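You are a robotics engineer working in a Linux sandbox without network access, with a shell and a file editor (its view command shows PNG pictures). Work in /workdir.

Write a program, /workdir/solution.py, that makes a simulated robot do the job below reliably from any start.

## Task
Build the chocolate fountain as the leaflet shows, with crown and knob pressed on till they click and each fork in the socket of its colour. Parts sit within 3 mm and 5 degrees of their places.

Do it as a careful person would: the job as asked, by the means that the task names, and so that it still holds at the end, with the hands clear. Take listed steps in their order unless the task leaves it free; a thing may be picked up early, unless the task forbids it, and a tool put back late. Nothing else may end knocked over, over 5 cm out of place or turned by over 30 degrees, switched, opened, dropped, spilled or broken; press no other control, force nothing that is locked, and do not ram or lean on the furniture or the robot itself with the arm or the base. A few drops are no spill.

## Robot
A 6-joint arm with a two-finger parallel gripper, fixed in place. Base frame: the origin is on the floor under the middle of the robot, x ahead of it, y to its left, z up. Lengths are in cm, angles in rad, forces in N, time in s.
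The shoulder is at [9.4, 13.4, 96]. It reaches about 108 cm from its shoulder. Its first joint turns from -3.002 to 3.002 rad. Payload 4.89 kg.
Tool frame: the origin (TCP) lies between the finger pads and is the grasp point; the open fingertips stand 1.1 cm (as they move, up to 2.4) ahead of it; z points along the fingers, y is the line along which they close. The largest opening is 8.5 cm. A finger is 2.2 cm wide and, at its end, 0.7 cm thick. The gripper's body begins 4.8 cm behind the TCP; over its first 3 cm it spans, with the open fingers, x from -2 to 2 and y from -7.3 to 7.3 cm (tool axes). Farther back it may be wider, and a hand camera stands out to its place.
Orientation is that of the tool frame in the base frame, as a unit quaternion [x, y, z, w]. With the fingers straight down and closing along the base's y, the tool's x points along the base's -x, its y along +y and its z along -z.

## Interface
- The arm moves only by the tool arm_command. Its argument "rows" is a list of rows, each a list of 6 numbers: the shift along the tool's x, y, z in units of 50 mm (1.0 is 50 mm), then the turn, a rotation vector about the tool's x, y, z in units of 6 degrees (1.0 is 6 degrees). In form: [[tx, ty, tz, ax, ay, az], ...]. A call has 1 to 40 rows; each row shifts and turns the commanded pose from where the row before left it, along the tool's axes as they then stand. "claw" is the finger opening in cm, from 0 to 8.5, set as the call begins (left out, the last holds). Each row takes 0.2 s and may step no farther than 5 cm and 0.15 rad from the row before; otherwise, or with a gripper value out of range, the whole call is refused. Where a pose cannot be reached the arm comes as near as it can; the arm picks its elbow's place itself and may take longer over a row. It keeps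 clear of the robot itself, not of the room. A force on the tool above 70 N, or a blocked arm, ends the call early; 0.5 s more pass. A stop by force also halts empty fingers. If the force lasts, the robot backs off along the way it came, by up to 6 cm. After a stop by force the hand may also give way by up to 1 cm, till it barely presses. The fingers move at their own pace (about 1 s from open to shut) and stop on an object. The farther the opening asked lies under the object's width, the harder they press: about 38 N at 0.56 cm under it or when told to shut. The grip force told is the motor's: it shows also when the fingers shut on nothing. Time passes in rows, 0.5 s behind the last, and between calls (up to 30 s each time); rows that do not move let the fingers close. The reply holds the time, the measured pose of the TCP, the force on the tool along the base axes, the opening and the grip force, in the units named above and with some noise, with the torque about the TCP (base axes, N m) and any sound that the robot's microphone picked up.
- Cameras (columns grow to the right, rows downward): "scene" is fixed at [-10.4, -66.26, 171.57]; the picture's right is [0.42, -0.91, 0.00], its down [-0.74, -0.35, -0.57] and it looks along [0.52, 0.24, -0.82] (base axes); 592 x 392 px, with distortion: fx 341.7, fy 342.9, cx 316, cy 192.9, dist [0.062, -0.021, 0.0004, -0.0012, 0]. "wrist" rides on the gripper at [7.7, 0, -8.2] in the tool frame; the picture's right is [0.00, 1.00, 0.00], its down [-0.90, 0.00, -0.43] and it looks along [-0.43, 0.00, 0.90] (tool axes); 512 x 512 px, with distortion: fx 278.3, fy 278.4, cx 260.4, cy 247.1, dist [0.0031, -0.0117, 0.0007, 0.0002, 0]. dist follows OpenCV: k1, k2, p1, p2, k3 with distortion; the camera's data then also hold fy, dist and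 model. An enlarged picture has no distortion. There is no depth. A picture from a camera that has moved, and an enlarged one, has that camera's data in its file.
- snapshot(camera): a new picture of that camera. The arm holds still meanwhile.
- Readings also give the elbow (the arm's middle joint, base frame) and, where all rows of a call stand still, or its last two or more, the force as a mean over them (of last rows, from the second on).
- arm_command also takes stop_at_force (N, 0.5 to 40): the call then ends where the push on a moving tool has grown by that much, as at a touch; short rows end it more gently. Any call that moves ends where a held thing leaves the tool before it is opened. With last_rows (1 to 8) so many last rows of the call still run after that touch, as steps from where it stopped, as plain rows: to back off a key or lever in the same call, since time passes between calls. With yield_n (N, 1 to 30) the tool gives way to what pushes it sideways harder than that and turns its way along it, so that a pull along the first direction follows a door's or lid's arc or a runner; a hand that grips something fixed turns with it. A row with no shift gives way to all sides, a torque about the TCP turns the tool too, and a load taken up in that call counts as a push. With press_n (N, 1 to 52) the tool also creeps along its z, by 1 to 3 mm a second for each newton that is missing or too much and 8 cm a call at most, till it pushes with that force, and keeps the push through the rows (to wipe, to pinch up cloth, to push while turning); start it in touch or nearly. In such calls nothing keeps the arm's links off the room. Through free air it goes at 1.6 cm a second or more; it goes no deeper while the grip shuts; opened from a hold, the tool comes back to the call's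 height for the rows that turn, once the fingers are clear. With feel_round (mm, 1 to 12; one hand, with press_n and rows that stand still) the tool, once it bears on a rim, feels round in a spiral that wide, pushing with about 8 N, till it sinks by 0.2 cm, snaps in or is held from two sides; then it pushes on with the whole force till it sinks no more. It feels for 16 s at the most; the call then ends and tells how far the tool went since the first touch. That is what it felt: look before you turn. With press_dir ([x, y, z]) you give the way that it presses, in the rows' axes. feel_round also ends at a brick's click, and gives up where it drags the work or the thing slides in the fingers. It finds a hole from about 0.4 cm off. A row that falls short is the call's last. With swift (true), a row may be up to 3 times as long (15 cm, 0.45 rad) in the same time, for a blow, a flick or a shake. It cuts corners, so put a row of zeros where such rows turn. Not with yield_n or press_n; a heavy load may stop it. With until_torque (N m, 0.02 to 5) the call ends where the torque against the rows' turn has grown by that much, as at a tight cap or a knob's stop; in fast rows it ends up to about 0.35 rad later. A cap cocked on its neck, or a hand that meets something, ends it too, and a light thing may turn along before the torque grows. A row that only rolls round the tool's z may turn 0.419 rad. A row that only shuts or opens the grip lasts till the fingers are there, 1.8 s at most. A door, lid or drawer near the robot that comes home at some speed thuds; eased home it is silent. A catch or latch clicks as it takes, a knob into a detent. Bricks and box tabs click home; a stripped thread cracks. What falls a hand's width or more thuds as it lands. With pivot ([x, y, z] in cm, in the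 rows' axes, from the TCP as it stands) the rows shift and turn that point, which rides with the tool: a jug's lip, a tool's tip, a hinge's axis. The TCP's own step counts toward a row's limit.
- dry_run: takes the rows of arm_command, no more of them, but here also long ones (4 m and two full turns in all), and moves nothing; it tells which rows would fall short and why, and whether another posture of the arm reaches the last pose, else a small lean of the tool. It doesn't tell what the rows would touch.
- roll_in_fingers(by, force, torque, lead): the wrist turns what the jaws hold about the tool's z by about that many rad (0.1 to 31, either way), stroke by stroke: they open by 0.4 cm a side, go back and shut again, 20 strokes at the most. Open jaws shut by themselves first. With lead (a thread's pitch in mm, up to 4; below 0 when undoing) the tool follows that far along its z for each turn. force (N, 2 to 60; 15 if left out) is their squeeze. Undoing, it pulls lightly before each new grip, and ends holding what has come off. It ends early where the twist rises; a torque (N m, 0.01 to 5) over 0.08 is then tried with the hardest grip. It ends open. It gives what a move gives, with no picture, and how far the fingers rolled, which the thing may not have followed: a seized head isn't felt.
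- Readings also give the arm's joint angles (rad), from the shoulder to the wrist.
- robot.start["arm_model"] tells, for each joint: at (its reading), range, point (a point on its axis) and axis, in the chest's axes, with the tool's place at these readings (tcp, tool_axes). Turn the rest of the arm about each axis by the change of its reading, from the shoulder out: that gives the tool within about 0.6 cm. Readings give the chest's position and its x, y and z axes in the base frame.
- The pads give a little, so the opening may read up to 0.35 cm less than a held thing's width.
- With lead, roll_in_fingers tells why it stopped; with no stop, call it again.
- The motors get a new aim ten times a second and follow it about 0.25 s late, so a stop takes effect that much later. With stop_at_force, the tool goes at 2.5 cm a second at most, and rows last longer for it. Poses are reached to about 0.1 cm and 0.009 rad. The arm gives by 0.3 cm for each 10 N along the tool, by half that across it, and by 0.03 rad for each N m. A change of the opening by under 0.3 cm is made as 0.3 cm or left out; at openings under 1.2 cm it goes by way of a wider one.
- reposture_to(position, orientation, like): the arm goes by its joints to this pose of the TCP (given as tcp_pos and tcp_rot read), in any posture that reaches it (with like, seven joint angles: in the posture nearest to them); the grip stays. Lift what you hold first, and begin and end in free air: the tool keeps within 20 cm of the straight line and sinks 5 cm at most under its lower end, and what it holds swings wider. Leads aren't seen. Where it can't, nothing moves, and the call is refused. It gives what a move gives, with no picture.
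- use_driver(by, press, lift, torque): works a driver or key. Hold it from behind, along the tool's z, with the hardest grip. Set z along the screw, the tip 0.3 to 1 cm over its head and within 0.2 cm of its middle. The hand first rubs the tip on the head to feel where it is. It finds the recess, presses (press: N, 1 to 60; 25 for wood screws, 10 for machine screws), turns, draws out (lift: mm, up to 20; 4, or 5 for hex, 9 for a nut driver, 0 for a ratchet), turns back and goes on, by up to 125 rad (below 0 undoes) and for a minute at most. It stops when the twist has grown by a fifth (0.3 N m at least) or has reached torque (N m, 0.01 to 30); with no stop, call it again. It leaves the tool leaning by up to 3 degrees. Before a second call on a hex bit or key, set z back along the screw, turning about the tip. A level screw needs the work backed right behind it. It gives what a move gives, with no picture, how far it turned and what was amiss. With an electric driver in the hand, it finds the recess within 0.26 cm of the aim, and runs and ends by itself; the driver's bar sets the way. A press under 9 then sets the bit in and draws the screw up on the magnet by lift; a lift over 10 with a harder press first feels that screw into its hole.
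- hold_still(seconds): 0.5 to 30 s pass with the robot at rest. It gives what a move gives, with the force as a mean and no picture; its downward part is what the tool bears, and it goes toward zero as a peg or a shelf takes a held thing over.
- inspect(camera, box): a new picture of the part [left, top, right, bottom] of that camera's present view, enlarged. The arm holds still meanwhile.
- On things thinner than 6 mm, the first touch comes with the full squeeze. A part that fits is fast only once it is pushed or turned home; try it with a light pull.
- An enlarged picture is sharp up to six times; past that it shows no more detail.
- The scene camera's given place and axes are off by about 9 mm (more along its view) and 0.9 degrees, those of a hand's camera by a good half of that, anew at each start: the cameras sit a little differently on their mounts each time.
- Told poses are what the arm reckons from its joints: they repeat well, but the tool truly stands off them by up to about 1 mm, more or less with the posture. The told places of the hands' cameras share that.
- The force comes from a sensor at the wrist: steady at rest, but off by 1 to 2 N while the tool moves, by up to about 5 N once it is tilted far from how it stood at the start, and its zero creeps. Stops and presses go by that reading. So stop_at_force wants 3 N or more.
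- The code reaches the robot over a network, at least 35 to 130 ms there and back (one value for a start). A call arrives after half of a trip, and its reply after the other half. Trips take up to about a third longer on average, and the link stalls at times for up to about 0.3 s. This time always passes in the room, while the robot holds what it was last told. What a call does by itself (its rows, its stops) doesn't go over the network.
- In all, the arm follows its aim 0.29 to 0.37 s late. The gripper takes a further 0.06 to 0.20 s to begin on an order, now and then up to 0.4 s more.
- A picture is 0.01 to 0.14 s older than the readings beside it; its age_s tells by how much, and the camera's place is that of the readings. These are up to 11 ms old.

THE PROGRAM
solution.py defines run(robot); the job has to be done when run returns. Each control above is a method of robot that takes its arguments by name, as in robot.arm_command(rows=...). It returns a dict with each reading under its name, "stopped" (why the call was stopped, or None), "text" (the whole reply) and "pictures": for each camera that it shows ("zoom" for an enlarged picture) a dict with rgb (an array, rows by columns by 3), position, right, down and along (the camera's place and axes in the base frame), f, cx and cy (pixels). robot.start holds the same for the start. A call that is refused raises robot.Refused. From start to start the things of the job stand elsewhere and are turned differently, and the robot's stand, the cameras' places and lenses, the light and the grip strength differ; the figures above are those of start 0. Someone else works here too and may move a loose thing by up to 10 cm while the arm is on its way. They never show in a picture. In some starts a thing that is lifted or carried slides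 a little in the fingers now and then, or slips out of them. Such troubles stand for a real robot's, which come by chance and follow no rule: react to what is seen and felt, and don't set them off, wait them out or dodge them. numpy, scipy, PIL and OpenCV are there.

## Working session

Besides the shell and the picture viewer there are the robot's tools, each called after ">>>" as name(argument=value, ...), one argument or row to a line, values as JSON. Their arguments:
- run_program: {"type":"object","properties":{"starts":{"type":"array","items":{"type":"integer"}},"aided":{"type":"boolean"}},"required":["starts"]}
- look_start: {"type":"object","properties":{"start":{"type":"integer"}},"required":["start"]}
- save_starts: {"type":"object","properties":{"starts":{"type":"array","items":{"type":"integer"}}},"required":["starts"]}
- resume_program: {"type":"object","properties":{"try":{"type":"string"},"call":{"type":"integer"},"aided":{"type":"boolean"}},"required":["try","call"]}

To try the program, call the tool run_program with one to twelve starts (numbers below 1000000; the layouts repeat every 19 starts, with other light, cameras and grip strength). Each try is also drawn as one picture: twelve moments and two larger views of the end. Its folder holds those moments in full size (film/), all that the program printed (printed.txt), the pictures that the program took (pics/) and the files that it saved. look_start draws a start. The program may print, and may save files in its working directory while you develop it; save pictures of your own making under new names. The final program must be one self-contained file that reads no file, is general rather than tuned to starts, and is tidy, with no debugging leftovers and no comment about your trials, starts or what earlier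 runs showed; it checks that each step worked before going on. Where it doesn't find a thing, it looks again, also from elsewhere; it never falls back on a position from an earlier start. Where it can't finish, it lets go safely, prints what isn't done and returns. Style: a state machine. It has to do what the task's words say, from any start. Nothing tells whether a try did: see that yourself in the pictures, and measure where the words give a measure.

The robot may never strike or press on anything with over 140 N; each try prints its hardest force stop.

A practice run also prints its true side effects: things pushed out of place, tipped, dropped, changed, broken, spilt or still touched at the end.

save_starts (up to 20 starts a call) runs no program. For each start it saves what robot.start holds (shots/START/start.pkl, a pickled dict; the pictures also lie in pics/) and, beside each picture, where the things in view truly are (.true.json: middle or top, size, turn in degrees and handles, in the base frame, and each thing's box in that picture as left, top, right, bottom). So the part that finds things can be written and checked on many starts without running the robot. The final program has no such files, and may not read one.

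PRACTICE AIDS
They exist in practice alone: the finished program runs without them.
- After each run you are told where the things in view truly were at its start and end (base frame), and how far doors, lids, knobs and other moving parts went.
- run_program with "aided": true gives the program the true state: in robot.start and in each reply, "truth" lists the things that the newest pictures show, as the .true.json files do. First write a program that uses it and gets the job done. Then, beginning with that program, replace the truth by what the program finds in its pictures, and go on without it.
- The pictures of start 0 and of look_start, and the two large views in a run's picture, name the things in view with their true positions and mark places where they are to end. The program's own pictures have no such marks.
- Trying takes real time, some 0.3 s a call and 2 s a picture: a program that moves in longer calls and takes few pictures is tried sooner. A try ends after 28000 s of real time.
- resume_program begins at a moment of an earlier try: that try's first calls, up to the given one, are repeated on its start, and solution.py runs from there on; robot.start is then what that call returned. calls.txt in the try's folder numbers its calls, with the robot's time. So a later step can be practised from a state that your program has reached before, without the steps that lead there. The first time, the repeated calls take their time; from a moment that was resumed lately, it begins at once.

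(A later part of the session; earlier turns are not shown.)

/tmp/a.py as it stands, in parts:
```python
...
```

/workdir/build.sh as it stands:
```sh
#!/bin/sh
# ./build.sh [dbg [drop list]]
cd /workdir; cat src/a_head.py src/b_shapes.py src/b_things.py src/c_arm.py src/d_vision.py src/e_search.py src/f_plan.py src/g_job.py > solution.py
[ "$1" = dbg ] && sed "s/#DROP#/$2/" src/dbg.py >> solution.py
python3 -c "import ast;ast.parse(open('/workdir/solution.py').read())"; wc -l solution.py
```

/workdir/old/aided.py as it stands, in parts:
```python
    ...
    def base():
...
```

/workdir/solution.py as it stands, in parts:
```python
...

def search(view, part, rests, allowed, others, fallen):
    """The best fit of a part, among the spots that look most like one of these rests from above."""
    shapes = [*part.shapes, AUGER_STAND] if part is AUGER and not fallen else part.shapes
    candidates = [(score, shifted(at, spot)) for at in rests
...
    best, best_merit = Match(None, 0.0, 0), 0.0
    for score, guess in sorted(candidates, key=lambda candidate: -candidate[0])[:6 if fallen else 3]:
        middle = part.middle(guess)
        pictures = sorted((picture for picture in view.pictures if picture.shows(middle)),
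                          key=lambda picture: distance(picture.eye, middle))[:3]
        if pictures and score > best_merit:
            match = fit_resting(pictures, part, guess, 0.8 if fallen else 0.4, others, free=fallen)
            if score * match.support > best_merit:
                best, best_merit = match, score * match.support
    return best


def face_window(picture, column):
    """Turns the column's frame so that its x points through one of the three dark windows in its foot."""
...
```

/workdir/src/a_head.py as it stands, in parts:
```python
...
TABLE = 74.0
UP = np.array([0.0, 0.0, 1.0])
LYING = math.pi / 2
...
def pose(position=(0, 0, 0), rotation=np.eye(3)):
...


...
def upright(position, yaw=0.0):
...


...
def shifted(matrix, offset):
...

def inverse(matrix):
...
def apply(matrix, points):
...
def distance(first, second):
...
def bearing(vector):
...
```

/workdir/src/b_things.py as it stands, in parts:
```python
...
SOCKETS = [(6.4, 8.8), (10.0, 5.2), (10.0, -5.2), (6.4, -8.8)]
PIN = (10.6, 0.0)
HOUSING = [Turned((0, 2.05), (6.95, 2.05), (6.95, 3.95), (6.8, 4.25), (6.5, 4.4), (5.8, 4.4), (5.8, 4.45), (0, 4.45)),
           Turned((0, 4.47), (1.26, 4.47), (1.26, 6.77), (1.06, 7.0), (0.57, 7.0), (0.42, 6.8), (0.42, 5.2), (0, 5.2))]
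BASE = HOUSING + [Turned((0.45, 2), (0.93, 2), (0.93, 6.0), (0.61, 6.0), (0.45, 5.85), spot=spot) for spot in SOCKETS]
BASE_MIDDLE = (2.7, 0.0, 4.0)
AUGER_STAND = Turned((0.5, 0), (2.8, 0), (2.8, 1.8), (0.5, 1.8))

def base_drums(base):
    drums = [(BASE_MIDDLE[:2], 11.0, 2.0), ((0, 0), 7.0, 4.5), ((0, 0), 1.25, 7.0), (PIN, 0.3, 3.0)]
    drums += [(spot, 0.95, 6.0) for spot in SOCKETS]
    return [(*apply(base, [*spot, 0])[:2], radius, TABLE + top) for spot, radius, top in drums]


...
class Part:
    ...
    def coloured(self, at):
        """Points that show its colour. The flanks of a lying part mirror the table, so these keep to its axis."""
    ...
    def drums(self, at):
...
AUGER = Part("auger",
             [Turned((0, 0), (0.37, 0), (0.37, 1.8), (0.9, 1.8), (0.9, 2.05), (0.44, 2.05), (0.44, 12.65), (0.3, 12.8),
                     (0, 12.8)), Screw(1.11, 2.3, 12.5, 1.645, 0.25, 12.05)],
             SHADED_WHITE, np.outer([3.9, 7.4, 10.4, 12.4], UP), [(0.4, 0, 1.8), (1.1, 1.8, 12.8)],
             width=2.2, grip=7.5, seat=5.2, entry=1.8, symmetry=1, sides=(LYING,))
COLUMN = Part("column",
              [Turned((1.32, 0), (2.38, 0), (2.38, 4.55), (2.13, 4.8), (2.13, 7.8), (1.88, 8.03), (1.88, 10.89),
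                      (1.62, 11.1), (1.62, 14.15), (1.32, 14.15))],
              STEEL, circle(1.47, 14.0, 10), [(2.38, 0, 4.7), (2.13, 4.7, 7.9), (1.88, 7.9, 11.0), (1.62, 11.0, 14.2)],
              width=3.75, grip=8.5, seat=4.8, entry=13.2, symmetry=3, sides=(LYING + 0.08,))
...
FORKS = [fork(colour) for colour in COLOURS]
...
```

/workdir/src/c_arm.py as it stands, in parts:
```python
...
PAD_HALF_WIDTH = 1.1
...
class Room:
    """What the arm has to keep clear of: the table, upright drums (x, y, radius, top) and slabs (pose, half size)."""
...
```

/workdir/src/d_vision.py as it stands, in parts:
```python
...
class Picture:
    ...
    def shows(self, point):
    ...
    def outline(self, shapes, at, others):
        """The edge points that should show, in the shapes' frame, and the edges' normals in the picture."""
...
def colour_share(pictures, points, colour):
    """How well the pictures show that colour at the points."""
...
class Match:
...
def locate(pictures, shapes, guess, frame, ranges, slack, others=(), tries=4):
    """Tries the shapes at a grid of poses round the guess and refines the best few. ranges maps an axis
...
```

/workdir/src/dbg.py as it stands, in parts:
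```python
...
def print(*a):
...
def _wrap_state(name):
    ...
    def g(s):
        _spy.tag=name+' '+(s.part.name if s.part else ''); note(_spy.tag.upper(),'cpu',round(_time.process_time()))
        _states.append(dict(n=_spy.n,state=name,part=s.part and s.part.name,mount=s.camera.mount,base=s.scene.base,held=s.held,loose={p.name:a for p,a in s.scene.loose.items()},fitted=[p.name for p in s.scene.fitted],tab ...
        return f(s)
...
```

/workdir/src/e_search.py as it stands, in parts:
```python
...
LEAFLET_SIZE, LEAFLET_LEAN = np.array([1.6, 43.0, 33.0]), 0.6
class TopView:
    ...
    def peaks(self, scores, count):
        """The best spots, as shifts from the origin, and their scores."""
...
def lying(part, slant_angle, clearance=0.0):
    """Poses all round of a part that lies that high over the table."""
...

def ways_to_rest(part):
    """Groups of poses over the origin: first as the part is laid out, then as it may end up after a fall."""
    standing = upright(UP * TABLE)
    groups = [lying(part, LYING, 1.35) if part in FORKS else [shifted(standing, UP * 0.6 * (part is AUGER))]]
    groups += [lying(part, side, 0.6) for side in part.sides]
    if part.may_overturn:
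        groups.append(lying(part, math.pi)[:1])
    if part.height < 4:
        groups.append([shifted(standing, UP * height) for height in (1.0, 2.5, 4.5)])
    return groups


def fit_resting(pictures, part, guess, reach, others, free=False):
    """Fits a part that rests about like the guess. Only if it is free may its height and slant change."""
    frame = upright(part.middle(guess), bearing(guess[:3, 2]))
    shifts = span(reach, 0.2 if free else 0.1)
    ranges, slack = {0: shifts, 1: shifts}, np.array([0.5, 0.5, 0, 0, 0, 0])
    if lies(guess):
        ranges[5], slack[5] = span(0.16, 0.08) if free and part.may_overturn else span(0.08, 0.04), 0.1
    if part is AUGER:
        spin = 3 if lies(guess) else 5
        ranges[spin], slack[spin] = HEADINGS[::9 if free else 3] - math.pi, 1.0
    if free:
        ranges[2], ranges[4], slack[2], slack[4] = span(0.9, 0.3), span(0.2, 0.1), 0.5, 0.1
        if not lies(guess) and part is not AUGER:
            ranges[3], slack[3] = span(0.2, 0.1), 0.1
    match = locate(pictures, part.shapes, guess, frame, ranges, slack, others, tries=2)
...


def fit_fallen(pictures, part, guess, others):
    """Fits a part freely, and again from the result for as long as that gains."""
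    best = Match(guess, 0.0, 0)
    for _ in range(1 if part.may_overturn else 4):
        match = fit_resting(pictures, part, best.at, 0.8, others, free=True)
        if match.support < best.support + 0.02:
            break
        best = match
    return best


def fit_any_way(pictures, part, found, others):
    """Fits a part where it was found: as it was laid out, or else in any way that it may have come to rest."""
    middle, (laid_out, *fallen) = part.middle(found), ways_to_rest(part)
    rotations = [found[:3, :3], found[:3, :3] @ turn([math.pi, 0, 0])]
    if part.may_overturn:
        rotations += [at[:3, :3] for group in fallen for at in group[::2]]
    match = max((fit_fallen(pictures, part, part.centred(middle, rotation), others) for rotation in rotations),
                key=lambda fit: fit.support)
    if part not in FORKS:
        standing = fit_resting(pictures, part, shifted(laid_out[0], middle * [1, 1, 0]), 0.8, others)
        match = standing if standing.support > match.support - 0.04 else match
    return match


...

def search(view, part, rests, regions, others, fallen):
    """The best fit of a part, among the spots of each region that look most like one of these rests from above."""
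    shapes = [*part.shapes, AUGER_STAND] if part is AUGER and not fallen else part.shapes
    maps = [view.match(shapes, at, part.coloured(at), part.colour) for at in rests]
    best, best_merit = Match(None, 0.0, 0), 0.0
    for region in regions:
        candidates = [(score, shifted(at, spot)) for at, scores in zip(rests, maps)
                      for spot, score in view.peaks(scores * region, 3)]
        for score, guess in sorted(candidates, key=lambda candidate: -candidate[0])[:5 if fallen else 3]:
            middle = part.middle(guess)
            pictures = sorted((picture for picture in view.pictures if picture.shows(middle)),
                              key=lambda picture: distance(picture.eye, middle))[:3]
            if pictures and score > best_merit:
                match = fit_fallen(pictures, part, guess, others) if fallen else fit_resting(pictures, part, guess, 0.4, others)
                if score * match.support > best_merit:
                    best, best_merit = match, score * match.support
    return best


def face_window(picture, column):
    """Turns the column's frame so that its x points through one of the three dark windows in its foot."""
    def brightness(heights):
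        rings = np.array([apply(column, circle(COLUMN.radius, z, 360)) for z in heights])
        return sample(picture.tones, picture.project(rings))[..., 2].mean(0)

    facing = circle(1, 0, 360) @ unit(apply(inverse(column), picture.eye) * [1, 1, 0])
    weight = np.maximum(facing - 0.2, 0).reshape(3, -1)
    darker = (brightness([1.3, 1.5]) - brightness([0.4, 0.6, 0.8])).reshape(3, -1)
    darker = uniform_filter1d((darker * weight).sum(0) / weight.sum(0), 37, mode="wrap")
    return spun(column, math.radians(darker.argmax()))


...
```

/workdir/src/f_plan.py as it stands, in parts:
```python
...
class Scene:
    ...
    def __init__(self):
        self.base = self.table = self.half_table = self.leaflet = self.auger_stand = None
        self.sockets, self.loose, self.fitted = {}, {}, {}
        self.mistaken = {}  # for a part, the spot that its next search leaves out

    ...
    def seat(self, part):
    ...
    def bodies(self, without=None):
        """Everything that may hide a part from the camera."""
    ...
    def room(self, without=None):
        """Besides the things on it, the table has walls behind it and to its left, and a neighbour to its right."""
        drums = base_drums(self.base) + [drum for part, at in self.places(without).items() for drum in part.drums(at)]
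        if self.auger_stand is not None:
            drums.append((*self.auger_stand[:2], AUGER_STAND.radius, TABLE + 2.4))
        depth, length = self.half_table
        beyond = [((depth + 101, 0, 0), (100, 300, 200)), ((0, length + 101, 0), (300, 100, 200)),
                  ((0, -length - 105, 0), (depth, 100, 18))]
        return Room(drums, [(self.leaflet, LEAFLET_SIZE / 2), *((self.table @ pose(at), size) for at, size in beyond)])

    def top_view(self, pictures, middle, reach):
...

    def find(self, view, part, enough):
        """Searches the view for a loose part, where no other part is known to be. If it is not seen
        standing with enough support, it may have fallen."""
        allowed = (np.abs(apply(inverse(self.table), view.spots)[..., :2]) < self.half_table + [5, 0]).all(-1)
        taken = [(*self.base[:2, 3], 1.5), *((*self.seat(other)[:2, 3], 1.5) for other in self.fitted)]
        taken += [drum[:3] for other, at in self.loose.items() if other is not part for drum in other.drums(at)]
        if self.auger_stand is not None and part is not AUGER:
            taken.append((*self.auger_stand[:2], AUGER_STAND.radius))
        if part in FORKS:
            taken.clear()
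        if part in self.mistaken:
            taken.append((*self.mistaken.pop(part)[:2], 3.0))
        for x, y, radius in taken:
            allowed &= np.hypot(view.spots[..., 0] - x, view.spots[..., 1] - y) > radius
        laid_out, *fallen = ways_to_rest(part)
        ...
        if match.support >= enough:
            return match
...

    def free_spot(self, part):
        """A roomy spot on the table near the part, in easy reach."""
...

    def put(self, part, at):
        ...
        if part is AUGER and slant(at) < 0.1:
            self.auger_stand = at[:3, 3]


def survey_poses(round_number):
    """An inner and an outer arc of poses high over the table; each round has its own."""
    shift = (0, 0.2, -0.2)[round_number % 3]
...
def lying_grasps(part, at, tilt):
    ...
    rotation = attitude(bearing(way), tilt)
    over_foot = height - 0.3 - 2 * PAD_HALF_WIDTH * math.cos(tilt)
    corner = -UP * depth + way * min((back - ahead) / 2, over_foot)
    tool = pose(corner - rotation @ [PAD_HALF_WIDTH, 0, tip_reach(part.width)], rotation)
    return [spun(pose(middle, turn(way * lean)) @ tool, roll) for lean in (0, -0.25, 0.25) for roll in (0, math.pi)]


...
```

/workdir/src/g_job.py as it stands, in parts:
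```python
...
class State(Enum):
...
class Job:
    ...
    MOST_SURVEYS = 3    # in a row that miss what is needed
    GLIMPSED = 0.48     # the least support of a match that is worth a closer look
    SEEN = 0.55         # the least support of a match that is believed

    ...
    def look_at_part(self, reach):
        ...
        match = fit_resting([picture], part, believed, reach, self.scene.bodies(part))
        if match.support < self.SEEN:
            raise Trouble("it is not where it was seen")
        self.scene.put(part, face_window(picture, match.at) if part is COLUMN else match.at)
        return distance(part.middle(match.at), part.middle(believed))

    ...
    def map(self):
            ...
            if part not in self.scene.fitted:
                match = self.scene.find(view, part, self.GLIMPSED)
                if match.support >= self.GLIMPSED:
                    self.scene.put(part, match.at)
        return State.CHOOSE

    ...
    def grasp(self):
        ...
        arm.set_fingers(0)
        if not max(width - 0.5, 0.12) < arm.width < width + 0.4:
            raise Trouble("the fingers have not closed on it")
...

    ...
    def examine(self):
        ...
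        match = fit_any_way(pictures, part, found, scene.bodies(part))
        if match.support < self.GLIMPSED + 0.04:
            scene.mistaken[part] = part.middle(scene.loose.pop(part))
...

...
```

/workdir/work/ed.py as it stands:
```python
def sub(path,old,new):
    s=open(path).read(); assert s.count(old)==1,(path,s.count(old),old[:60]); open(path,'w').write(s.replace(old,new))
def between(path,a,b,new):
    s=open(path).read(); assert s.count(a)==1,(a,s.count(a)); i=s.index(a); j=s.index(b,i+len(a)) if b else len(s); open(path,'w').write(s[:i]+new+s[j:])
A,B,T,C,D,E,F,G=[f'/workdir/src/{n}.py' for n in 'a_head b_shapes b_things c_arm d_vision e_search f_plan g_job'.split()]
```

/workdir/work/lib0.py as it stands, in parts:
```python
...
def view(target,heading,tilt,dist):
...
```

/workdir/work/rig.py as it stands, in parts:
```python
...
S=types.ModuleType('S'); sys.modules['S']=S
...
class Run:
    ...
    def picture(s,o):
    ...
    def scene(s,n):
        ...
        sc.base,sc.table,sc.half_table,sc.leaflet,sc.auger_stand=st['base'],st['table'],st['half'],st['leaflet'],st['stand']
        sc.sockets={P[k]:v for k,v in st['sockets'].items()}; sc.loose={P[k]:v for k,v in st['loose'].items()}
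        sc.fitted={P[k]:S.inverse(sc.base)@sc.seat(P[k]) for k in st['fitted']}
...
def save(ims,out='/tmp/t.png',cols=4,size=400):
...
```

```bash
cd /workdir; cat > /tmp/e.py <<'E'
import sys; sys.path.insert(0,'work')
from ed import *
between(E,"def search(view","def face_window",'''def search(view, part, rests, allowed, others, fallen):
    """The best fit of a part, among the spots that look most like one of these rests from above."""
    shapes = [*part.shapes, AUGER_STAND] if part is AUGER and not fallen else part.shapes
    candidates = [(score, shifted(at, spot)) for at in rests
                  for spot, score in view.peaks(view.match(shapes, at, part.coloured(at), part.colour) * allowed, 3)]
    best, best_merit = Match(None, 0.0, 0), 0.0
    for score, guess in sorted(candidates, key=lambda candidate: -candidate[0])[:5 if fallen else 3]:
        middle = part.middle(guess)
        pictures = sorted((picture for picture in view.pictures if picture.shows(middle)),
                          key=lambda picture: distance(picture.eye, middle))[:3]
        if pictures and score > best_merit:
            match = fit_fallen(pictures, part, guess, others) if fallen else fit_resting(pictures, part, guess, 0.4, others)
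            if score * match.support > best_merit:
                best, best_merit = match, score * match.support
    return best


''')
between(E,"def ways_to_rest","def fit_resting",'''def ways_laid_out(part):
    """Poses over the origin of a part that waits to be fitted. Forks lie on a rest and the auger is in a stand."""
    return lying(part, LYING, 1.35) if part in FORKS else [upright(UP * (TABLE + 0.6 * (part is AUGER)))]


def ways_fallen(part, height):
    """Groups of poses over the origin in which a part may end up on a surface of that height."""
    ends = [0.0] * (part.height < 15 and part is not AUGER and part not in FORKS) + [math.pi] * part.may_overturn
    return [lying(part, side, height + 0.6) for side in part.sides] + [lying(part, end, height + 0.6)[:1] for end in ends]


''')
sub(E,"ends = [0.0] * (part.height < 15 and part is not AUGER and part not in FORKS) + [math.pi] * part.may_overturn","ends = [0.0] * (part.height < 4) + [math.pi] * part.may_overturn")
sub(E,'''    """Fits a part freely, and again from the result for as long as that gains."""
    best = Match(guess, 0.0, 0)
    for _ in range(1 if part.may_overturn else 4):
        match = fit_resting(pictures, part, best.at, 0.8, others, free=True)
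''','''    """Fits a part freely, and again from the result for as long as that gains. A fit that is largely hidden
    counts for less."""
    best = Match(guess, 0.0, 0)
    for _ in range(1 if part.may_overturn else 4):
        match = fit_resting(pictures, part, best.at, 0.8, others, free=True)
        whole = sum(len(picture.outline(part.shapes, match.at, ())[0]) for picture in pictures)
        match.support *= min(1.0, match.points / max(0.75 * whole, 1))
''')
sub(E,"    middle, (laid_out, *fallen) = part.middle(found), ways_to_rest(part)\n    rotations = [found","    middle, rotations = part.middle(found), [found")
sub(E,"for group in fallen for at in group[::2]]","for group in ways_fallen(part, 0) for at in group[::2]]")
sub(E,"shifted(laid_out[0], middle","shifted(ways_laid_out(part)[0], middle")
between(F,"    def find(self","    def free_spot",'''    def vacant(self, spots, part):
        """Which of the spots are on the table, where no other part is known to be."""
        taken = [(*self.base[:2, 3], 1.5), *((*self.seat(other)[:2, 3], 1.5) for other in self.fitted)]
        taken += [drum[:3] for other, at in self.loose.items() if other is not part for drum in other.drums(at)]
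        if self.auger_stand is not None and part is not AUGER:
            taken.append((*self.auger_stand[:2], AUGER_STAND.radius))
        if part in FORKS:
            taken.clear()
        if part in self.mistaken:
            taken.append((*self.mistaken[part][:2], 3.0))
        vacant = (np.abs(apply(inverse(self.table), spots)[..., :2]) < self.half_table + [5, 0]).all(-1)
        for x, y, radius in taken:
            vacant &= np.hypot(spots[..., 0] - x, spots[..., 1] - y) > radius
        return vacant

    def surface(self, spots):
        """The height over the table at which a fallen part would come to rest."""
        from_hub, from_middle = (np.linalg.norm((spots - apply(self.base, centre))[..., :2], axis=-1)
                                 for centre in ((0, 0, 0), BASE_MIDDLE))
        return np.select([from_hub < 7.0, from_middle < 11.0], [HOUSING_TOP, PLATE_TOP], 0.0)

    def find(self, view, part, enough):
        """Searches the view for a loose part. If it is not seen as laid out with enough support, it may have fallen."""
        others = self.bodies(part)
        match = search(view, part, ways_laid_out(part), self.vacant(view.spots, part), others, fallen=False)
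        if match.support < enough:
            base_view, fallen = self.top_view(view.pictures, apply(self.base, BASE_MIDDLE), 20), []
            for area, height in ((view, 0.0), (base_view, PLATE_TOP), (base_view, HOUSING_TOP)):
                allowed = self.vacant(area.spots, part) & (self.surface(area.spots) == height)
                fallen += [search(area, part, rests, allowed, others, fallen=True) for rests in ways_fallen(part, height)]
            best = max(fallen, key=lambda found: found.support)
            match = best if best.support > match.support + 0.05 else match
        self.mistaken.pop(part, None)
        return match

''')
sub(T,"PIN = (10.6, 0.0)\n","PIN = (10.6, 0.0)\nPLATE_TOP, HOUSING_TOP = 2.0, 4.5\n")
sub(T,"[(BASE_MIDDLE[:2], 11.0, 2.0), ((0, 0), 7.0, 4.5),","[(BASE_MIDDLE[:2], 11.0, PLATE_TOP), ((0, 0), 7.0, HOUSING_TOP),")
E
python3 /tmp/e.py; python3 /tmp/a.py
```

```text
0.4627450980392157 [ 47.96397364 -36.73571464  77.58892406] 83.64884522098677 19.830955266952515
28 20 [(True, 23, 28), (True, 27, 22), (False, 17, 22)] 0.3
0.45483870967741935 [71.05666917  5.96927444 75.3624078 ] 117.71331251667709 16.05862331390381
40 20 [(True, 23, 47), (True, 25, 47), (False, 5, 53)] 0.6
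0.423191278493558 [ 47.74386559 -36.54939865  76.42576781] 91.51473819038237 18.761067390441895
20 14 [(True, 67, 21), (True, 71, 17), (False, 17, 22)] 0.2
0.5788479697828139 [ 53.61254818 -29.86679858  76.0755534 ] 95.04598013997655 19.349612951278687
31 20 [(True, 14, 34), (True, 19, 28), (False, 20, 52)] 0.4
0.529331514324693 [ 53.67978767 -29.82161165  75.87107254] 94.96473325404214 16.061335802078247
31 20 [(True, 15, 34), (True, 20, 28), (False, 24, 52)] 0.4
0.5496558505408063 [ 53.57483873 -29.77340039  76.28488688] 94.83838505345224 19.0403413772583
33 20 [(True, 12, 34), (True, 18, 28), (False, 18, 53)] 0.5
```

```bash
cd /workdir; cat > /tmp/e.py <<'E'
import sys; sys.path.insert(0,'work')
from ed import *
sub(G,'''    GLIMPSED = 0.48     # the least support of a match that is worth a closer look
''','''    HINTED = 0.4        # the least support of a match that is worth a closer look when a part is lost
    GLIMPSED = 0.48     # the same when it has not been touched
''')
sub(G,"                if match.support >= self.GLIMPSED:\n","                if match.support >= (self.HINTED if self.troubles[part] else self.GLIMPSED):\n")
sub(G,'''        if match.support < self.SEEN:
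            return State.SURVEY
        scene.put''','''        if match.support < self.HINTED:
            return State.SURVEY
        scene.put''')
sub(G,"if match.support < self.GLIMPSED + 0.04:","if match.support < self.SEEN:")
sub(G,"match = self.scene.find(view, part, self.GLIMPSED)","match = self.scene.find(view, part, 0.85 if self.troubles[part] else self.GLIMPSED)")
E
python3 /tmp/e.py; ./build.sh dbg "DROP=[('knob',12,1.2),('column',8,0.7),('green fork',12,0.5),('red fork',6,0.0)]"
```

```text
1807 solution.py
```

>>> run_program(
  starts=[48,51,54,55],
  aided=true,
)

```text
start 48: the program ran to its end; ended at 1405 s after 665 calls; force stops 0; side effects: none; picture: runs/021_start48/film.png
truly, at the start (base frame, cm): fountain base middle [56.4, -48.2, 77.5], turned -129.0 degrees; fountain basin middle [79.5, -35.2, 75.7], turned -137.0 degrees; auger middle [30.1, -47.8, 81.0], turned -138.0 degrees; fountain column middle [44.7, -30.7, 81.1], turned 13.0 degrees; large tier middle [45.5, -68.6, 75.2], turned 145.0 degrees; medium tier middle [91.3, -20.5, 75.2], turned -59.0 degrees; small tier middle [107.7, -15.8, 75.2], turned 64.0 degrees; green dipping fork middle [69.9, -19.6, 76.0], turned -165.0 degrees; red dipping fork middle [66.0, -20.7, 76.0], turned -165.0 degrees; blue dipping fork middle [62.2, -21.7, 76.0], turned -165.0 degrees; yellow dipping fork middle [58.2, -22.7, 76.0], turned -165.0 degrees; fountain crown middle [86.2, 1.0, 75.1], turned -118.0 degrees; speed knob middle [79.8, -13.5, 74.9], turned 40.0 degrees; fork rest middle [64.1, -21.4, 74.9], turned -165.0 degrees
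truly, at the end (base frame, cm): fountain base middle [56.4, -48.2, 77.5], turned -130.0 degrees; fountain basin middle [58.5, -49.8, 80.2], turned -157.0 degrees; auger middle [58.4, -49.9, 85.6], turned -127.0 degrees; fountain column middle [51.4, -31.4, 76.2], turned 116.0 degrees; large tier middle [45.5, -68.6, 75.2], turned 145.0 degrees; medium tier middle [91.3, -20.5, 75.2], turned -59.0 degrees; green dipping fork middle [69.9, -19.6, 76.0], turned -165.0 degrees; red dipping fork middle [66.0, -20.7, 76.0], turned -165.0 degrees; blue dipping fork middle [62.2, -21.7, 76.0], turned -165.0 degrees; yellow dipping fork middle [58.3, -22.6, 76.0], turned -164.0 degrees; fountain crown middle [86.2, 1.0, 75.1], turned -118.0 degrees; speed knob middle [50.4, -43.2, 76.9], turned 116.0 degrees; auger stand middle [30.1, -47.8, 75.2], turned -138.0 degrees
[49] knob, carry: TEST DROP
[74] knob, examine: it is not where it was seen
[221] column, carry: TEST DROP
[256] column, grasp: the fingers meet something on their way down
[281] column, examine: it is not where it was seen
[314] column, examine: it is not where it was seen
[358] column, grasp: the fingers have not closed on it
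[393] column, grasp: the fingers meet something on their way down
[430] column, grasp: the fingers meet something on their way down
[465] column, grasp: the fingers meet something on their way down
[490] column, examine: it is not where it was seen
[542] column, examine: it is not where it was seen
[623] column, grasp: the fingers meet something on their way down
[658] column, grasp: the fingers meet something on their way down
[665] Not done: column, large tier, medium tier, small tier, crown, blue fork, green fork, yellow fork, red fork.

start 51: the program ran to its end; ended at 850 s after 385 calls; force stops 0; side effects: fountain knob on the floor; picture: runs/021_start51/film.png
truly, at the start (base frame, cm): fountain base middle [35.8, -52.5, 77.5], turned 53.0 degrees; fountain basin middle [62.0, -44.8, 75.7], turned -54.0 degrees; auger middle [16.6, -58.3, 81.0], turned -113.0 degrees; fountain column middle [20.7, -74.1, 81.1], turned 85.0 degrees; large tier middle [40.0, -80.7, 75.2], turned -40.0 degrees; medium tier middle [83.1, -31.1, 75.2], turned -19.0 degrees; small tier middle [90.5, -18.4, 75.2], turned -27.0 degrees; green dipping fork middle [60.0, -21.8, 76.0], turned -162.0 degrees; red dipping fork middle [56.2, -23.0, 76.0], turned -162.0 degrees; blue dipping fork middle [52.4, -24.2, 76.0], turned -162.0 degrees; yellow dipping fork middle [48.5, -25.5, 76.0], turned -162.0 degrees; fountain crown middle [75.3, -11.5, 75.1], turned -143.0 degrees; speed knob middle [72.2, -17.3, 74.9], turned 55.0 degrees; fork rest middle [54.3, -23.8, 74.9], turned -162.0 degrees
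truly, at the end (base frame, cm): fountain base middle [1.9, -77.2, 77.5], turned -45.0 degrees; fountain basin middle [62.0, -44.8, 75.7], turned -54.0 degrees; auger middle [16.6, -58.3, 81.0], turned -113.0 degrees; fountain column middle [15.2, -84.9, 81.1], turned -153.0 degrees; large tier middle [40.0, -80.7, 75.2], turned -40.0 degrees; medium tier middle [83.1, -31.1, 75.2], turned -19.0 degrees; small tier middle [90.5, -18.4, 75.2], turned -27.0 degrees; green dipping fork middle [60.0, -21.8, 76.0], turned -162.0 degrees; red dipping fork middle [56.2, -23.0, 76.0], turned -162.0 degrees; blue dipping fork middle [52.4, -24.2, 76.0], turned -162.0 degrees; yellow dipping fork middle [48.5, -25.5, 76.0], turned -162.0 degrees; fountain crown middle [75.3, -11.5, 75.1], turned -143.0 degrees; fork rest middle [54.3, -23.8, 74.9], turned -162.0 degrees
[43] knob, carry: it slipped out of the fingers
[68] knob, examine: it is not where it was seen
[114] knob, set_down: it slipped out of the fingers
[139] knob, examine: it is not where it was seen
[172] knob, examine: it is not where it was seen
[193] knob, examine: there is no place to look from
[232] knob, examine: it is not where it was seen
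[265] knob, examine: it is not where it was seen
[299] knob, examine: it is not where it was seen
[320] knob, examine: there is no place to look from
[359] knob, examine: it is not where it was seen
[380] knob, examine: there is no place to look from
[385] Not done: knob, basin, auger, column, large tier, medium tier, small tier, crown, blue fork, green fork, yellow fork, red fork.

start 54: the program ran to its end; ended at 1302 s after 618 calls; force stops 0; side effects: none; picture: runs/021_start54/film.png
truly, at the start (base frame, cm): fountain base middle [55.0, -59.2, 77.5], turned 34.0 degrees; fountain basin middle [74.0, -39.0, 75.7], turned -136.0 degrees; auger middle [33.5, -51.8, 81.0], turned -97.0 degrees; fountain column middle [19.3, -64.9, 81.1], turned 80.0 degrees; large tier middle [48.4, -84.4, 75.2], turned -22.0 degrees; medium tier middle [100.7, -39.7, 75.2], turned 169.0 degrees; small tier middle [73.0, -13.1, 75.2], turned 151.0 degrees; green dipping fork middle [63.8, -19.3, 76.0], turned -128.0 degrees; red dipping fork middle [61.3, -22.4, 76.0], turned -128.0 degrees; blue dipping fork middle [58.8, -25.6, 76.0], turned -128.0 degrees; yellow dipping fork middle [56.3, -28.8, 76.0], turned -128.0 degrees; fountain crown middle [88.6, -14.3, 75.1], turned -43.0 degrees; speed knob middle [41.9, -34.8, 74.9], turned -173.0 degrees; fork rest middle [60.2, -24.2, 74.9], turned -128.0 degrees
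truly, at the end (base frame, cm): fountain base middle [54.9, -58.9, 77.5], turned 34.0 degrees; fountain basin middle [53.3, -56.7, 80.2], turned -157.0 degrees; auger middle [53.4, -56.7, 85.6], turned 38.0 degrees; fountain column middle [16.7, -72.3, 76.1], turned -111.0 degrees; large tier middle [48.4, -84.4, 75.2], turned -22.0 degrees; medium tier middle [100.7, -39.7, 75.2], turned 169.0 degrees; small tier middle [73.0, -13.1, 75.2], turned 151.0 degrees; green dipping fork middle [63.8, -19.3, 76.0], turned -128.0 degrees; red dipping fork middle [61.3, -22.4, 76.0], turned -128.0 degrees; blue dipping fork middle [58.8, -25.6, 76.0], turned -128.0 degrees; yellow dipping fork middle [56.3, -28.8, 76.0], turned -128.0 degrees; fountain crown middle [88.6, -14.3, 75.1], turned -43.0 degrees; speed knob middle [59.2, -65.4, 76.9], turned 127.0 degrees; auger stand middle [33.4, -51.8, 75.2], turned -97.0 degrees
[49] knob, carry: TEST DROP
[111] knob, verify: it is not seen on its seat
[210] column, carry: TEST DROP
[247] column, grasp: the fingers have not closed on it
[283] column, grasp: the fingers have not closed on it
[308] column, examine: it is not where it was seen
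[360] column, examine: it is not where it was seen
[393] column, examine: it is not where it was seen
[426] column, examine: it is not where it was seen
[459] column, examine: it is not where it was seen
[492] column, examine: it is not where it was seen
[525] column, examine: it is not where it was seen
[588] column, grasp: the fingers have not closed on it
[613] column, examine: it is not where it was seen
[618] Not done: column, large tier, medium tier, small tier, crown, blue fork, green fork, yellow fork, red fork.

start 55: the program ran to its end; ended at 1550 s after 787 calls; force stops 0; side effects: none; picture: runs/021_start55/film.png
truly, at the start (base frame, cm): fountain base middle [54.8, -51.1, 77.5], turned 11.0 degrees; fountain basin middle [79.8, -34.4, 75.7], turned -134.0 degrees; auger middle [29.8, -62.5, 81.0], turned -146.0 degrees; fountain column middle [24.4, -68.4, 81.1], turned -105.0 degrees; large tier middle [40.9, -76.7, 75.2], turned 106.0 degrees; medium tier middle [93.9, -14.9, 75.2], turned -37.0 degrees; small tier middle [79.0, -7.9, 75.2], turned 114.0 degrees; green dipping fork middle [67.4, -13.4, 76.0], turned -135.0 degrees; red dipping fork middle [64.6, -16.3, 76.0], turned -135.0 degrees; blue dipping fork middle [61.8, -19.1, 76.0], turned -135.0 degrees; yellow dipping fork middle [58.9, -22.1, 76.0], turned -135.0 degrees; fountain crown middle [103.4, -34.9, 75.1], turned 172.0 degrees; speed knob middle [83.9, -0.9, 74.9], turned -127.0 degrees; fork rest middle [63.3, -17.9, 74.9], turned -135.0 degrees
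truly, at the end (base frame, cm): fountain base middle [54.8, -51.1, 77.5], turned 11.0 degrees; fountain basin middle [54.3, -48.4, 80.2], turned -156.0 degrees; auger middle [54.2, -48.4, 85.6], turned 7.0 degrees; fountain column middle [30.4, -62.2, 78.6], turned -38.0 degrees; large tier middle [40.9, -76.7, 75.2], turned 106.0 degrees; medium tier middle [93.9, -14.9, 75.2], turned -37.0 degrees; small tier middle [79.0, -7.9, 75.2], turned 114.0 degrees; green dipping fork middle [67.4, -13.4, 76.0], turned -135.0 degrees; red dipping fork middle [64.6, -16.3, 76.0], turned -135.0 degrees; blue dipping fork middle [61.8, -19.1, 76.0], turned -135.0 degrees; yellow dipping fork middle [58.9, -22.1, 76.0], turned -135.0 degrees; fountain crown middle [103.4, -34.9, 75.1], turned 172.0 degrees; speed knob middle [56.4, -58.7, 76.9], turned 19.0 degrees
[49] knob, carry: TEST DROP
[75] knob, approach: it is not where it was seen
[98] knob, approach: it is not where it was seen
[121] knob, approach: it is not where it was seen
[147] knob, approach: it is not where it was seen
[173] knob, approach: it is not where it was seen
[196] knob, approach: it is not where it was seen
[259] basin, carry: it slipped out of the fingers
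[296] basin, carry: it slipped out of the fingers
[389] column, carry: TEST DROP
[414] column, examine: it is not where it was seen
[447] column, examine: it is not where it was seen
[480] column, examine: it is not where it was seen
[513] column, examine: it is not where it was seen
[546] column, examine: it is not where it was seen
[579] column, examine: it is not where it was seen
[612] column, examine: it is not where it was seen
[645] column, examine: it is not where it was seen
[678] column, examine: it is not where it was seen
[711] column, examine: it is not where it was seen
[782] column, examine: it is not where it was seen
[787] Not done: column, large tier, medium tier, small tier, crown, blue fork, green fork, yellow fork, red fork.
```

```bash
cd /workdir; sed -n '/CARRY KNOB/,/^\[140 /p' runs/021_start51/log.txt | grep -v "fallen" | cut -c1-150 | head -40; cat > /tmp/a.py <<'E'
import sys; sys.path.insert(0,'work')
from rig import *
R=Run('021_start51'); last={}
for l in R.L:
    for t in l.get('truth',[]):
        if t['name'] in last and S.distance(last[t['name']],t['centre'])>0.5: print(l['n'],l['tag'],t['name'],t['centre'],t['tilt'])
        last[t['name']]=t['centre']
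E
python3 /tmp/a.py
```

```text
43 grasp knob speed knob [91.1, 5.2, 61.9] 128
44 recover knob speed knob [70.7, -32.6, 0.9] 180
113 set_down knob fountain base [35.8, -52.1, 80.3] 7
114 set_down knob fountain base [1.9, -77.2, 77.5] 0
114 set_down knob fountain column [15.2, -84.9, 81.1] 0
```

View /workdir/runs/021_start51/film.png

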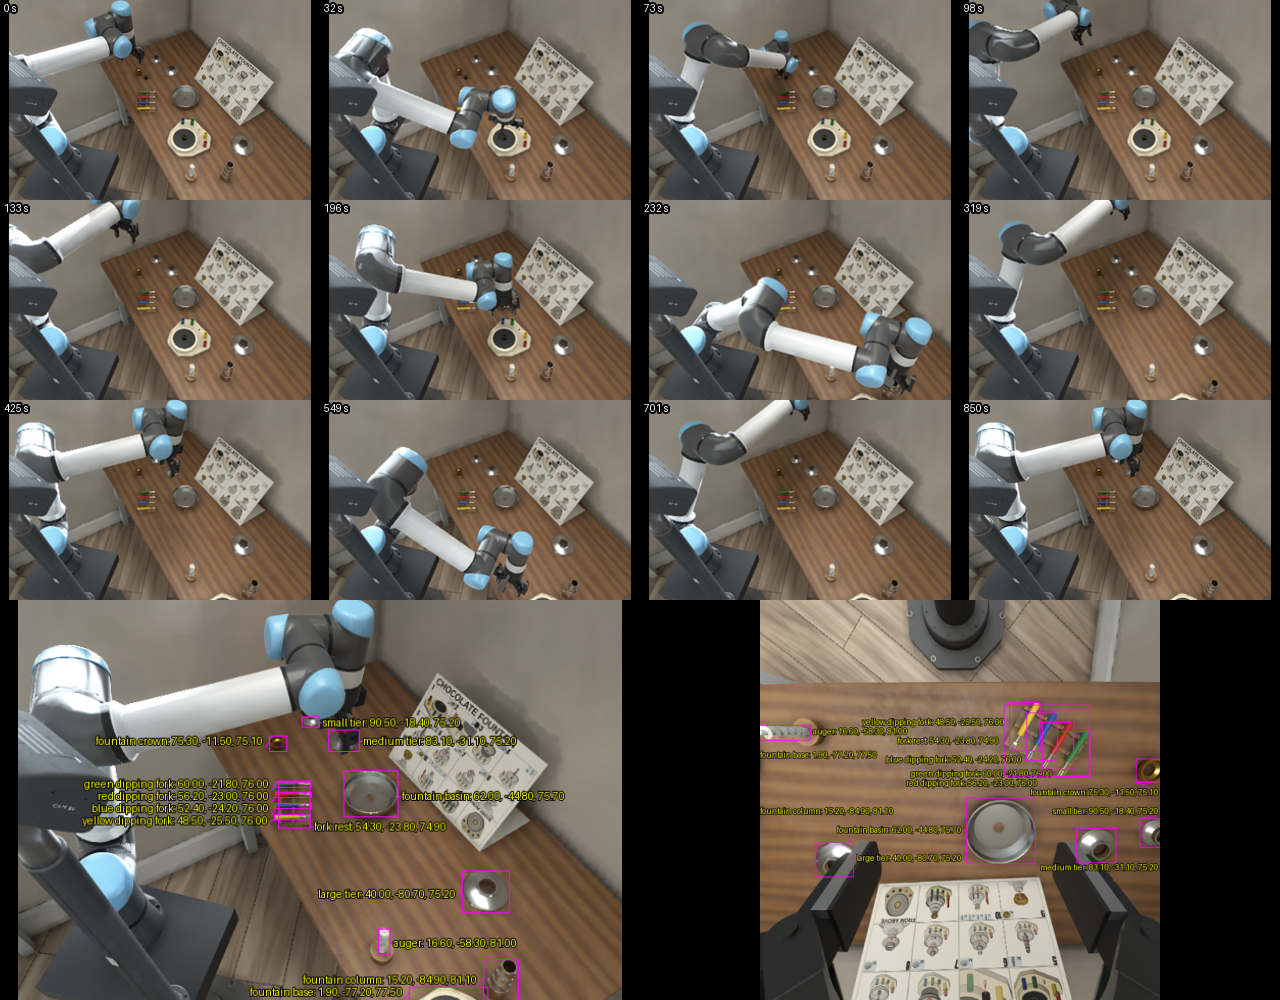

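```bash
cd /workdir; grep -E "examined|!!|plan " runs/021_start51/log.txt | sed -n 3,9p | cut -c1-130; for s in 48 54 55; do echo == $s; tac runs/021_start$s/log.txt | sed '/test drop/q' | tac | grep -E "examined|look|stop|plan|!!" | cut -c1-150 | head -11; done; echo; sed -n '/test drop/,$p' runs/021_start55/log.txt | grep -E "examined|look|plan" | head -4 | cut -c1-130;  grep -E "knob" runs/021_start54/log.txt | grep -E "examined|held|seated|stuck" | cut -c1-130
```

```text
[43 80s] !! knob, carry: it slipped out of the fingers
[68 117s]    examined knob 0.23 359 [54.79, 0.47, 75.72] 77.2 err [-15.91, 33.07, 74.82] tilt 180
[68 117s] !! knob, examine: it is not where it was seen
[101 189s]    examined knob 0.66 362 [33.61, -50.86, 79.93] 172.9 err [-37.09, -18.26, 79.03] tilt 180
[102 189s]    plan False 103.06 tilt 52 roll [0.39, 2.29] spin 57
[106 202s]    plan False 103.02 tilt 52 roll [0.29, 2.29] spin 65
[114 218s] !! knob, set_down: it slipped out of the fingers
== 48
[221 401s] !! column, carry: TEST DROP
[246 460s]    examined column 0.6 1318 [51.72, -31.29, 76.14] 94.6 err [0.22, -0.09, -0.06] tilt 94
[247 460s]    plan True 19.15 tilt 34 roll [-0.25, 0.72] spin 120
[250 470s]    look column 0.65 301 [51.71, -31.35, 76.14] 94.6 err [0.21, -0.15, -0.06] tilt 94
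[251 470s]    plan True 19.92 tilt 34 roll [-0.26, -0.91] spin -120
[254 474s]    look column 0.63 299 [51.64, -31.3, 76.14] 94.6 err [0.14, -0.1, -0.06] tilt 94
[256 478s]     stop stopped in row 9: the force on the tool changed by as much a [53.62, -32.28, 77.97] [-0.1, 2.4, -0.2] 5.24 
[256 478s] !! column, grasp: the fingers meet something on their way down
[281 536s]    examined column 0.54 1325 [51.75, -31.32, 76.11] 93.0 err [0.25, -0.12, -0.09] tilt 94
[281 536s] !! column, examine: it is not where it was seen
[314 608s]    examined column 0.18 1368 [72.57, 7.61, 73.71] 89.6 err [21.07, 38.81, -2.49] tilt 94
== 54
[210 409s] !! column, carry: TEST DROP
[235 459s]    examined column 0.57 1402 [16.62, -72.64, 76.31] 94.8 err [-0.08, -0.24, 0.11] tilt 94
[236 459s]    plan True 8.74 tilt 34 roll [0.2, -0.05] spin 0
[239 469s]    look column 0.64 301 [16.54, -72.62, 76.31] 94.8 err [-0.16, -0.22, 0.11] tilt 94
[240 469s]    plan True 8.94 tilt 34 roll [0.2, -0.43] spin 120
[243 473s]    look column 0.66 301 [16.5, -72.62, 76.31] 94.8 err [-0.2, -0.22, 0.11] tilt 94
[247 479s] !! column, grasp: the fingers have not closed on it
[272 526s]    examined column 0.57 1407 [16.42, -72.55, 76.25] 94.9 err [-0.08, -0.25, 0.05] tilt 94
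[273 526s]    plan True 8.78 tilt 34 roll [0.21, -0.05] spin 0
[276 535s]    look column 0.66 302 [16.31, -72.51, 76.25] 94.9 err [-0.19, -0.21, 0.05] tilt 94
[277 535s]    plan True 8.95 tilt 34 roll [0.21, -0.36] spin 120
== 55
[389 598s] !! column, carry: TEST DROP
[414 646s]    examined column 0.21 1406 [8.79, -52.38, 78.72] 82.5 err [-21.61, 9.82, 0.12] tilt 94
[414 646s] !! column, examine: it is not where it was seen
[447 725s]    examined column 0.16 1253 [2.28, -61.95, 81.1] 0.0 err [-28.12, 0.25, 2.5] tilt 94
[447 725s] !! column, examine: it is not where it was seen
[480 803s]    examined column 0.05 1421 [81.53, 9.81, 81.1] 0.0 err [51.13, 72.01, 2.5] tilt 94
[480 803s] !! column, examine: it is not where it was seen
[513 879s]    examined column 0.13 1304 [3.34, -61.24, 81.1] 0.0 err [-27.06, 0.96, 2.5] tilt 94
[513 879s] !! column, examine: it is not where it was seen
[546 955s]    examined column 0.13 1477 [73.97, 9.43, 77.39] 102.2 err [43.57, 71.63, -1.21] tilt 94
[546 955s] !! column, examine: it is not where it was seen

[71 120s]    examined knob 0.95 204 [96.48, 10.12, 75.21] 88.9 err [0.08, -0.18, 0.01] tilt 86
[72 120s]    plan True 53.85 tilt 41 roll [-0.86, 1.42] spin 100
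[75 129s]    look knob 0.0 0 [96.48, 10.12, 75.21] 88.9 err [0.08, -0.18, 0.01] tilt 86
[94 152s]    examined knob 0.96 136 [96.51, 10.16, 75.12] 89.2 err [0.11, -0.14, -0.08] tilt 86
[74 122s]    examined knob 0.74 287 [47.66, -43.86, 75.19] 90.4 err [-0.04, -0.06, -0.01] tilt 86
[89 150s]    held knob 0.94 81 [59.25, -65.77, 80.62] 0.2 err [-0.05, 0.13, -0.38] tilt 3
[111 223s]    seated knob 0.15 74 [59.32, -65.75, 76.85] 0.5 err [0.12, -0.35, -0.05] tilt 0
[124 244s]    seated knob 0.95 231 [59.24, -65.54, 76.8] 3.0 err [0.04, -0.14, -0.1] tilt 0
[124 244s]    stuck knob 0.93 230 [59.21, -65.42, 76.83] 4.0 err [0.01, -0.02, -0.07] tilt 0
```

```bash
cd /workdir; cat > /tmp/a.py <<'E'
import sys; sys.path.insert(0,'work')
from rig import *
R=Run('021_start48'); ims=[R.picture(n).rgb for n in (250,254)]
R=Run('021_start55'); ims+=[R.picture(n).rgb for n in (75,98)]
print([ (k,round(v,1)) for k,v in zip('xyz',R.L[73]['tcp_pos'])] if 'tcp_pos' in R.L[73] else '')
print([t for t in R.shots[3]['truth'].values() if 'rest' in t['name'] or 'stand' in t['name']])
save(ims,cols=4,size=380)
E
python3 /tmp/a.py
```

```text
[('x', 95.2), ('y', 8.8), ('z', 84.8)]
[{'name': 'fork rest', 'centre': [63.3, -17.9, 74.9], 'size': [16.0, 9.0, 1.9], 'yaw': -135.0, 'tilt': 0, 'foot_top_z': [74.0, 75.9]}, {'name': 'auger stand', 'centre': [29.8, -62.5, 75.2], 'size': [5.6, 5.6, 2.4], 'yaw': -146.0, 'tilt': 0, 'foot_top_z': [74.0, 76.4]}]
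```

View /tmp/t.png

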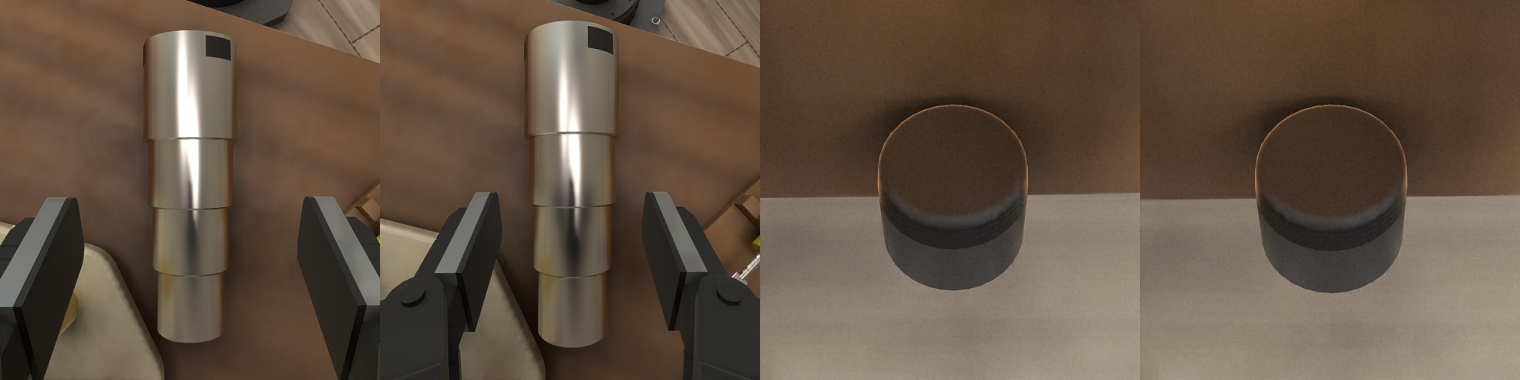

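```bash
cd /workdir; cat > /tmp/e.py <<'E'
import sys; sys.path.insert(0,'work')
from ed import *
sub(F,"    over_foot = height - 0.3 - 2 * PAD_HALF_WIDTH * math.cos(tilt)\n    corner = -UP * depth + way * min((back - ahead) / 2, over_foot)\n",
"    lowest = 0.3 if part in FORKS else max(part.grip - 0.3, 0.3)\n    corner = -UP * depth + way * min((back - ahead) / 2, height - lowest - 2 * PAD_HALF_WIDTH * math.cos(tilt))\n")
sub(F,"self.leaflet = self.auger_stand = None","self.leaflet = self.auger_stand = self.fork_rest = None")
sub(F,'''        return Room(drums, [(self.leaflet, LEAFLET_SIZE / 2), *((self.table @ pose(at), size) for at, size in beyond)])
''','''        slabs = [(self.leaflet, LEAFLET_SIZE / 2), *((self.table @ pose(at), size) for at, size in beyond)]
        if self.fork_rest is not None and without not in FORKS:
            slabs.append((self.fork_rest, FORK_REST_SIZE / 2))
        return Room(drums, slabs)
''')
sub(F,'''            self.auger_stand = at[:3, 3]
''','''            self.auger_stand = at[:3, 3]
        if self.fork_rest is None and all(other in self.loose for other in FORKS):
            middle = np.mean([other.middle(self.loose[other]) for other in FORKS], 0)
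            self.fork_rest = upright((*middle[:2], TABLE + FORK_REST_SIZE[2] / 2), bearing(self.loose[FORKS[0]][:3, 2]))
''')
sub(T,"AUGER_STAND = ","FORK_REST_SIZE = np.array([9.0, 16.0, 1.9])\nAUGER_STAND = ")
sub(E,'''    match = locate(pictures, part.shapes, guess, frame, ranges, slack, others, tries=2)
    return match if colour_share(pictures, part.coloured(match.at), part.colour) > 0.2 else Match(guess, 0.0, 0)
''','''    match = locate(pictures, part.shapes, guess, frame, ranges, slack, others, tries=2)
    # In a single picture a glossy part may mirror the table, but forks differ in nothing but their colour.
    if len(pictures) > 1 or part in FORKS:
        match.support *= colour_share(pictures, part.coloured(match.at), part.colour) > 0.2
    return match
''')
sub(G,'''        if match.support < self.SEEN:
            scene.mistaken[part]''','''        middle = part.middle(match.at)
        possible = scene.vacant(middle, part) or distance(middle[:2], scene.seat(part)[:2, 3]) < 3
        if match.support < self.GLIMPSED or not possible:
            scene.mistaken[part]''')
sub(G,"arm.width < width + 0.4:","arm.width < width + (0.9 if part is COLUMN else 0.4):")
sub('work/rig.py',"        sc.sockets={P","        sc.fork_rest=st.get('rest')\n        sc.sockets={P")
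sub('src/dbg.py',"stand=s.scene.auger_stand,","stand=s.scene.auger_stand,rest=s.scene.fork_rest,")
E
python3 /tmp/e.py; grep -n "taken = " -A8 src/f_plan.py | head -12; ./build.sh dbg "DROP=[('column',6,0.4),('crown',14,1.9),('green fork',12,0.5),('red fork',6,0.0)]"
```

```text
11:        self.mistaken = {}  # for a part, the spot that its next search leaves out
12-
13-    def survey_furniture(self, pictures):
14-        view = TopView(pictures, *WORKPLACE)
15-        self.table, self.half_table = find_table(view, self.base)
16-        self.leaflet = find_leaflet(view, bearing(self.table[:3, 0]))
17-
18-    def seat(self, part):
19-        spot = PIN if part is KNOB else self.sockets.get(part, (0, 0))
--
49:        taken = [(*self.base[:2, 3], 1.5), *((*self.seat(other)[:2, 3], 1.5) for other in self.fitted)]
50-        taken += [drum[:3] for other, at in self.loose.items() if other is not part for drum in other.drums(at)]
1819 solution.py
```

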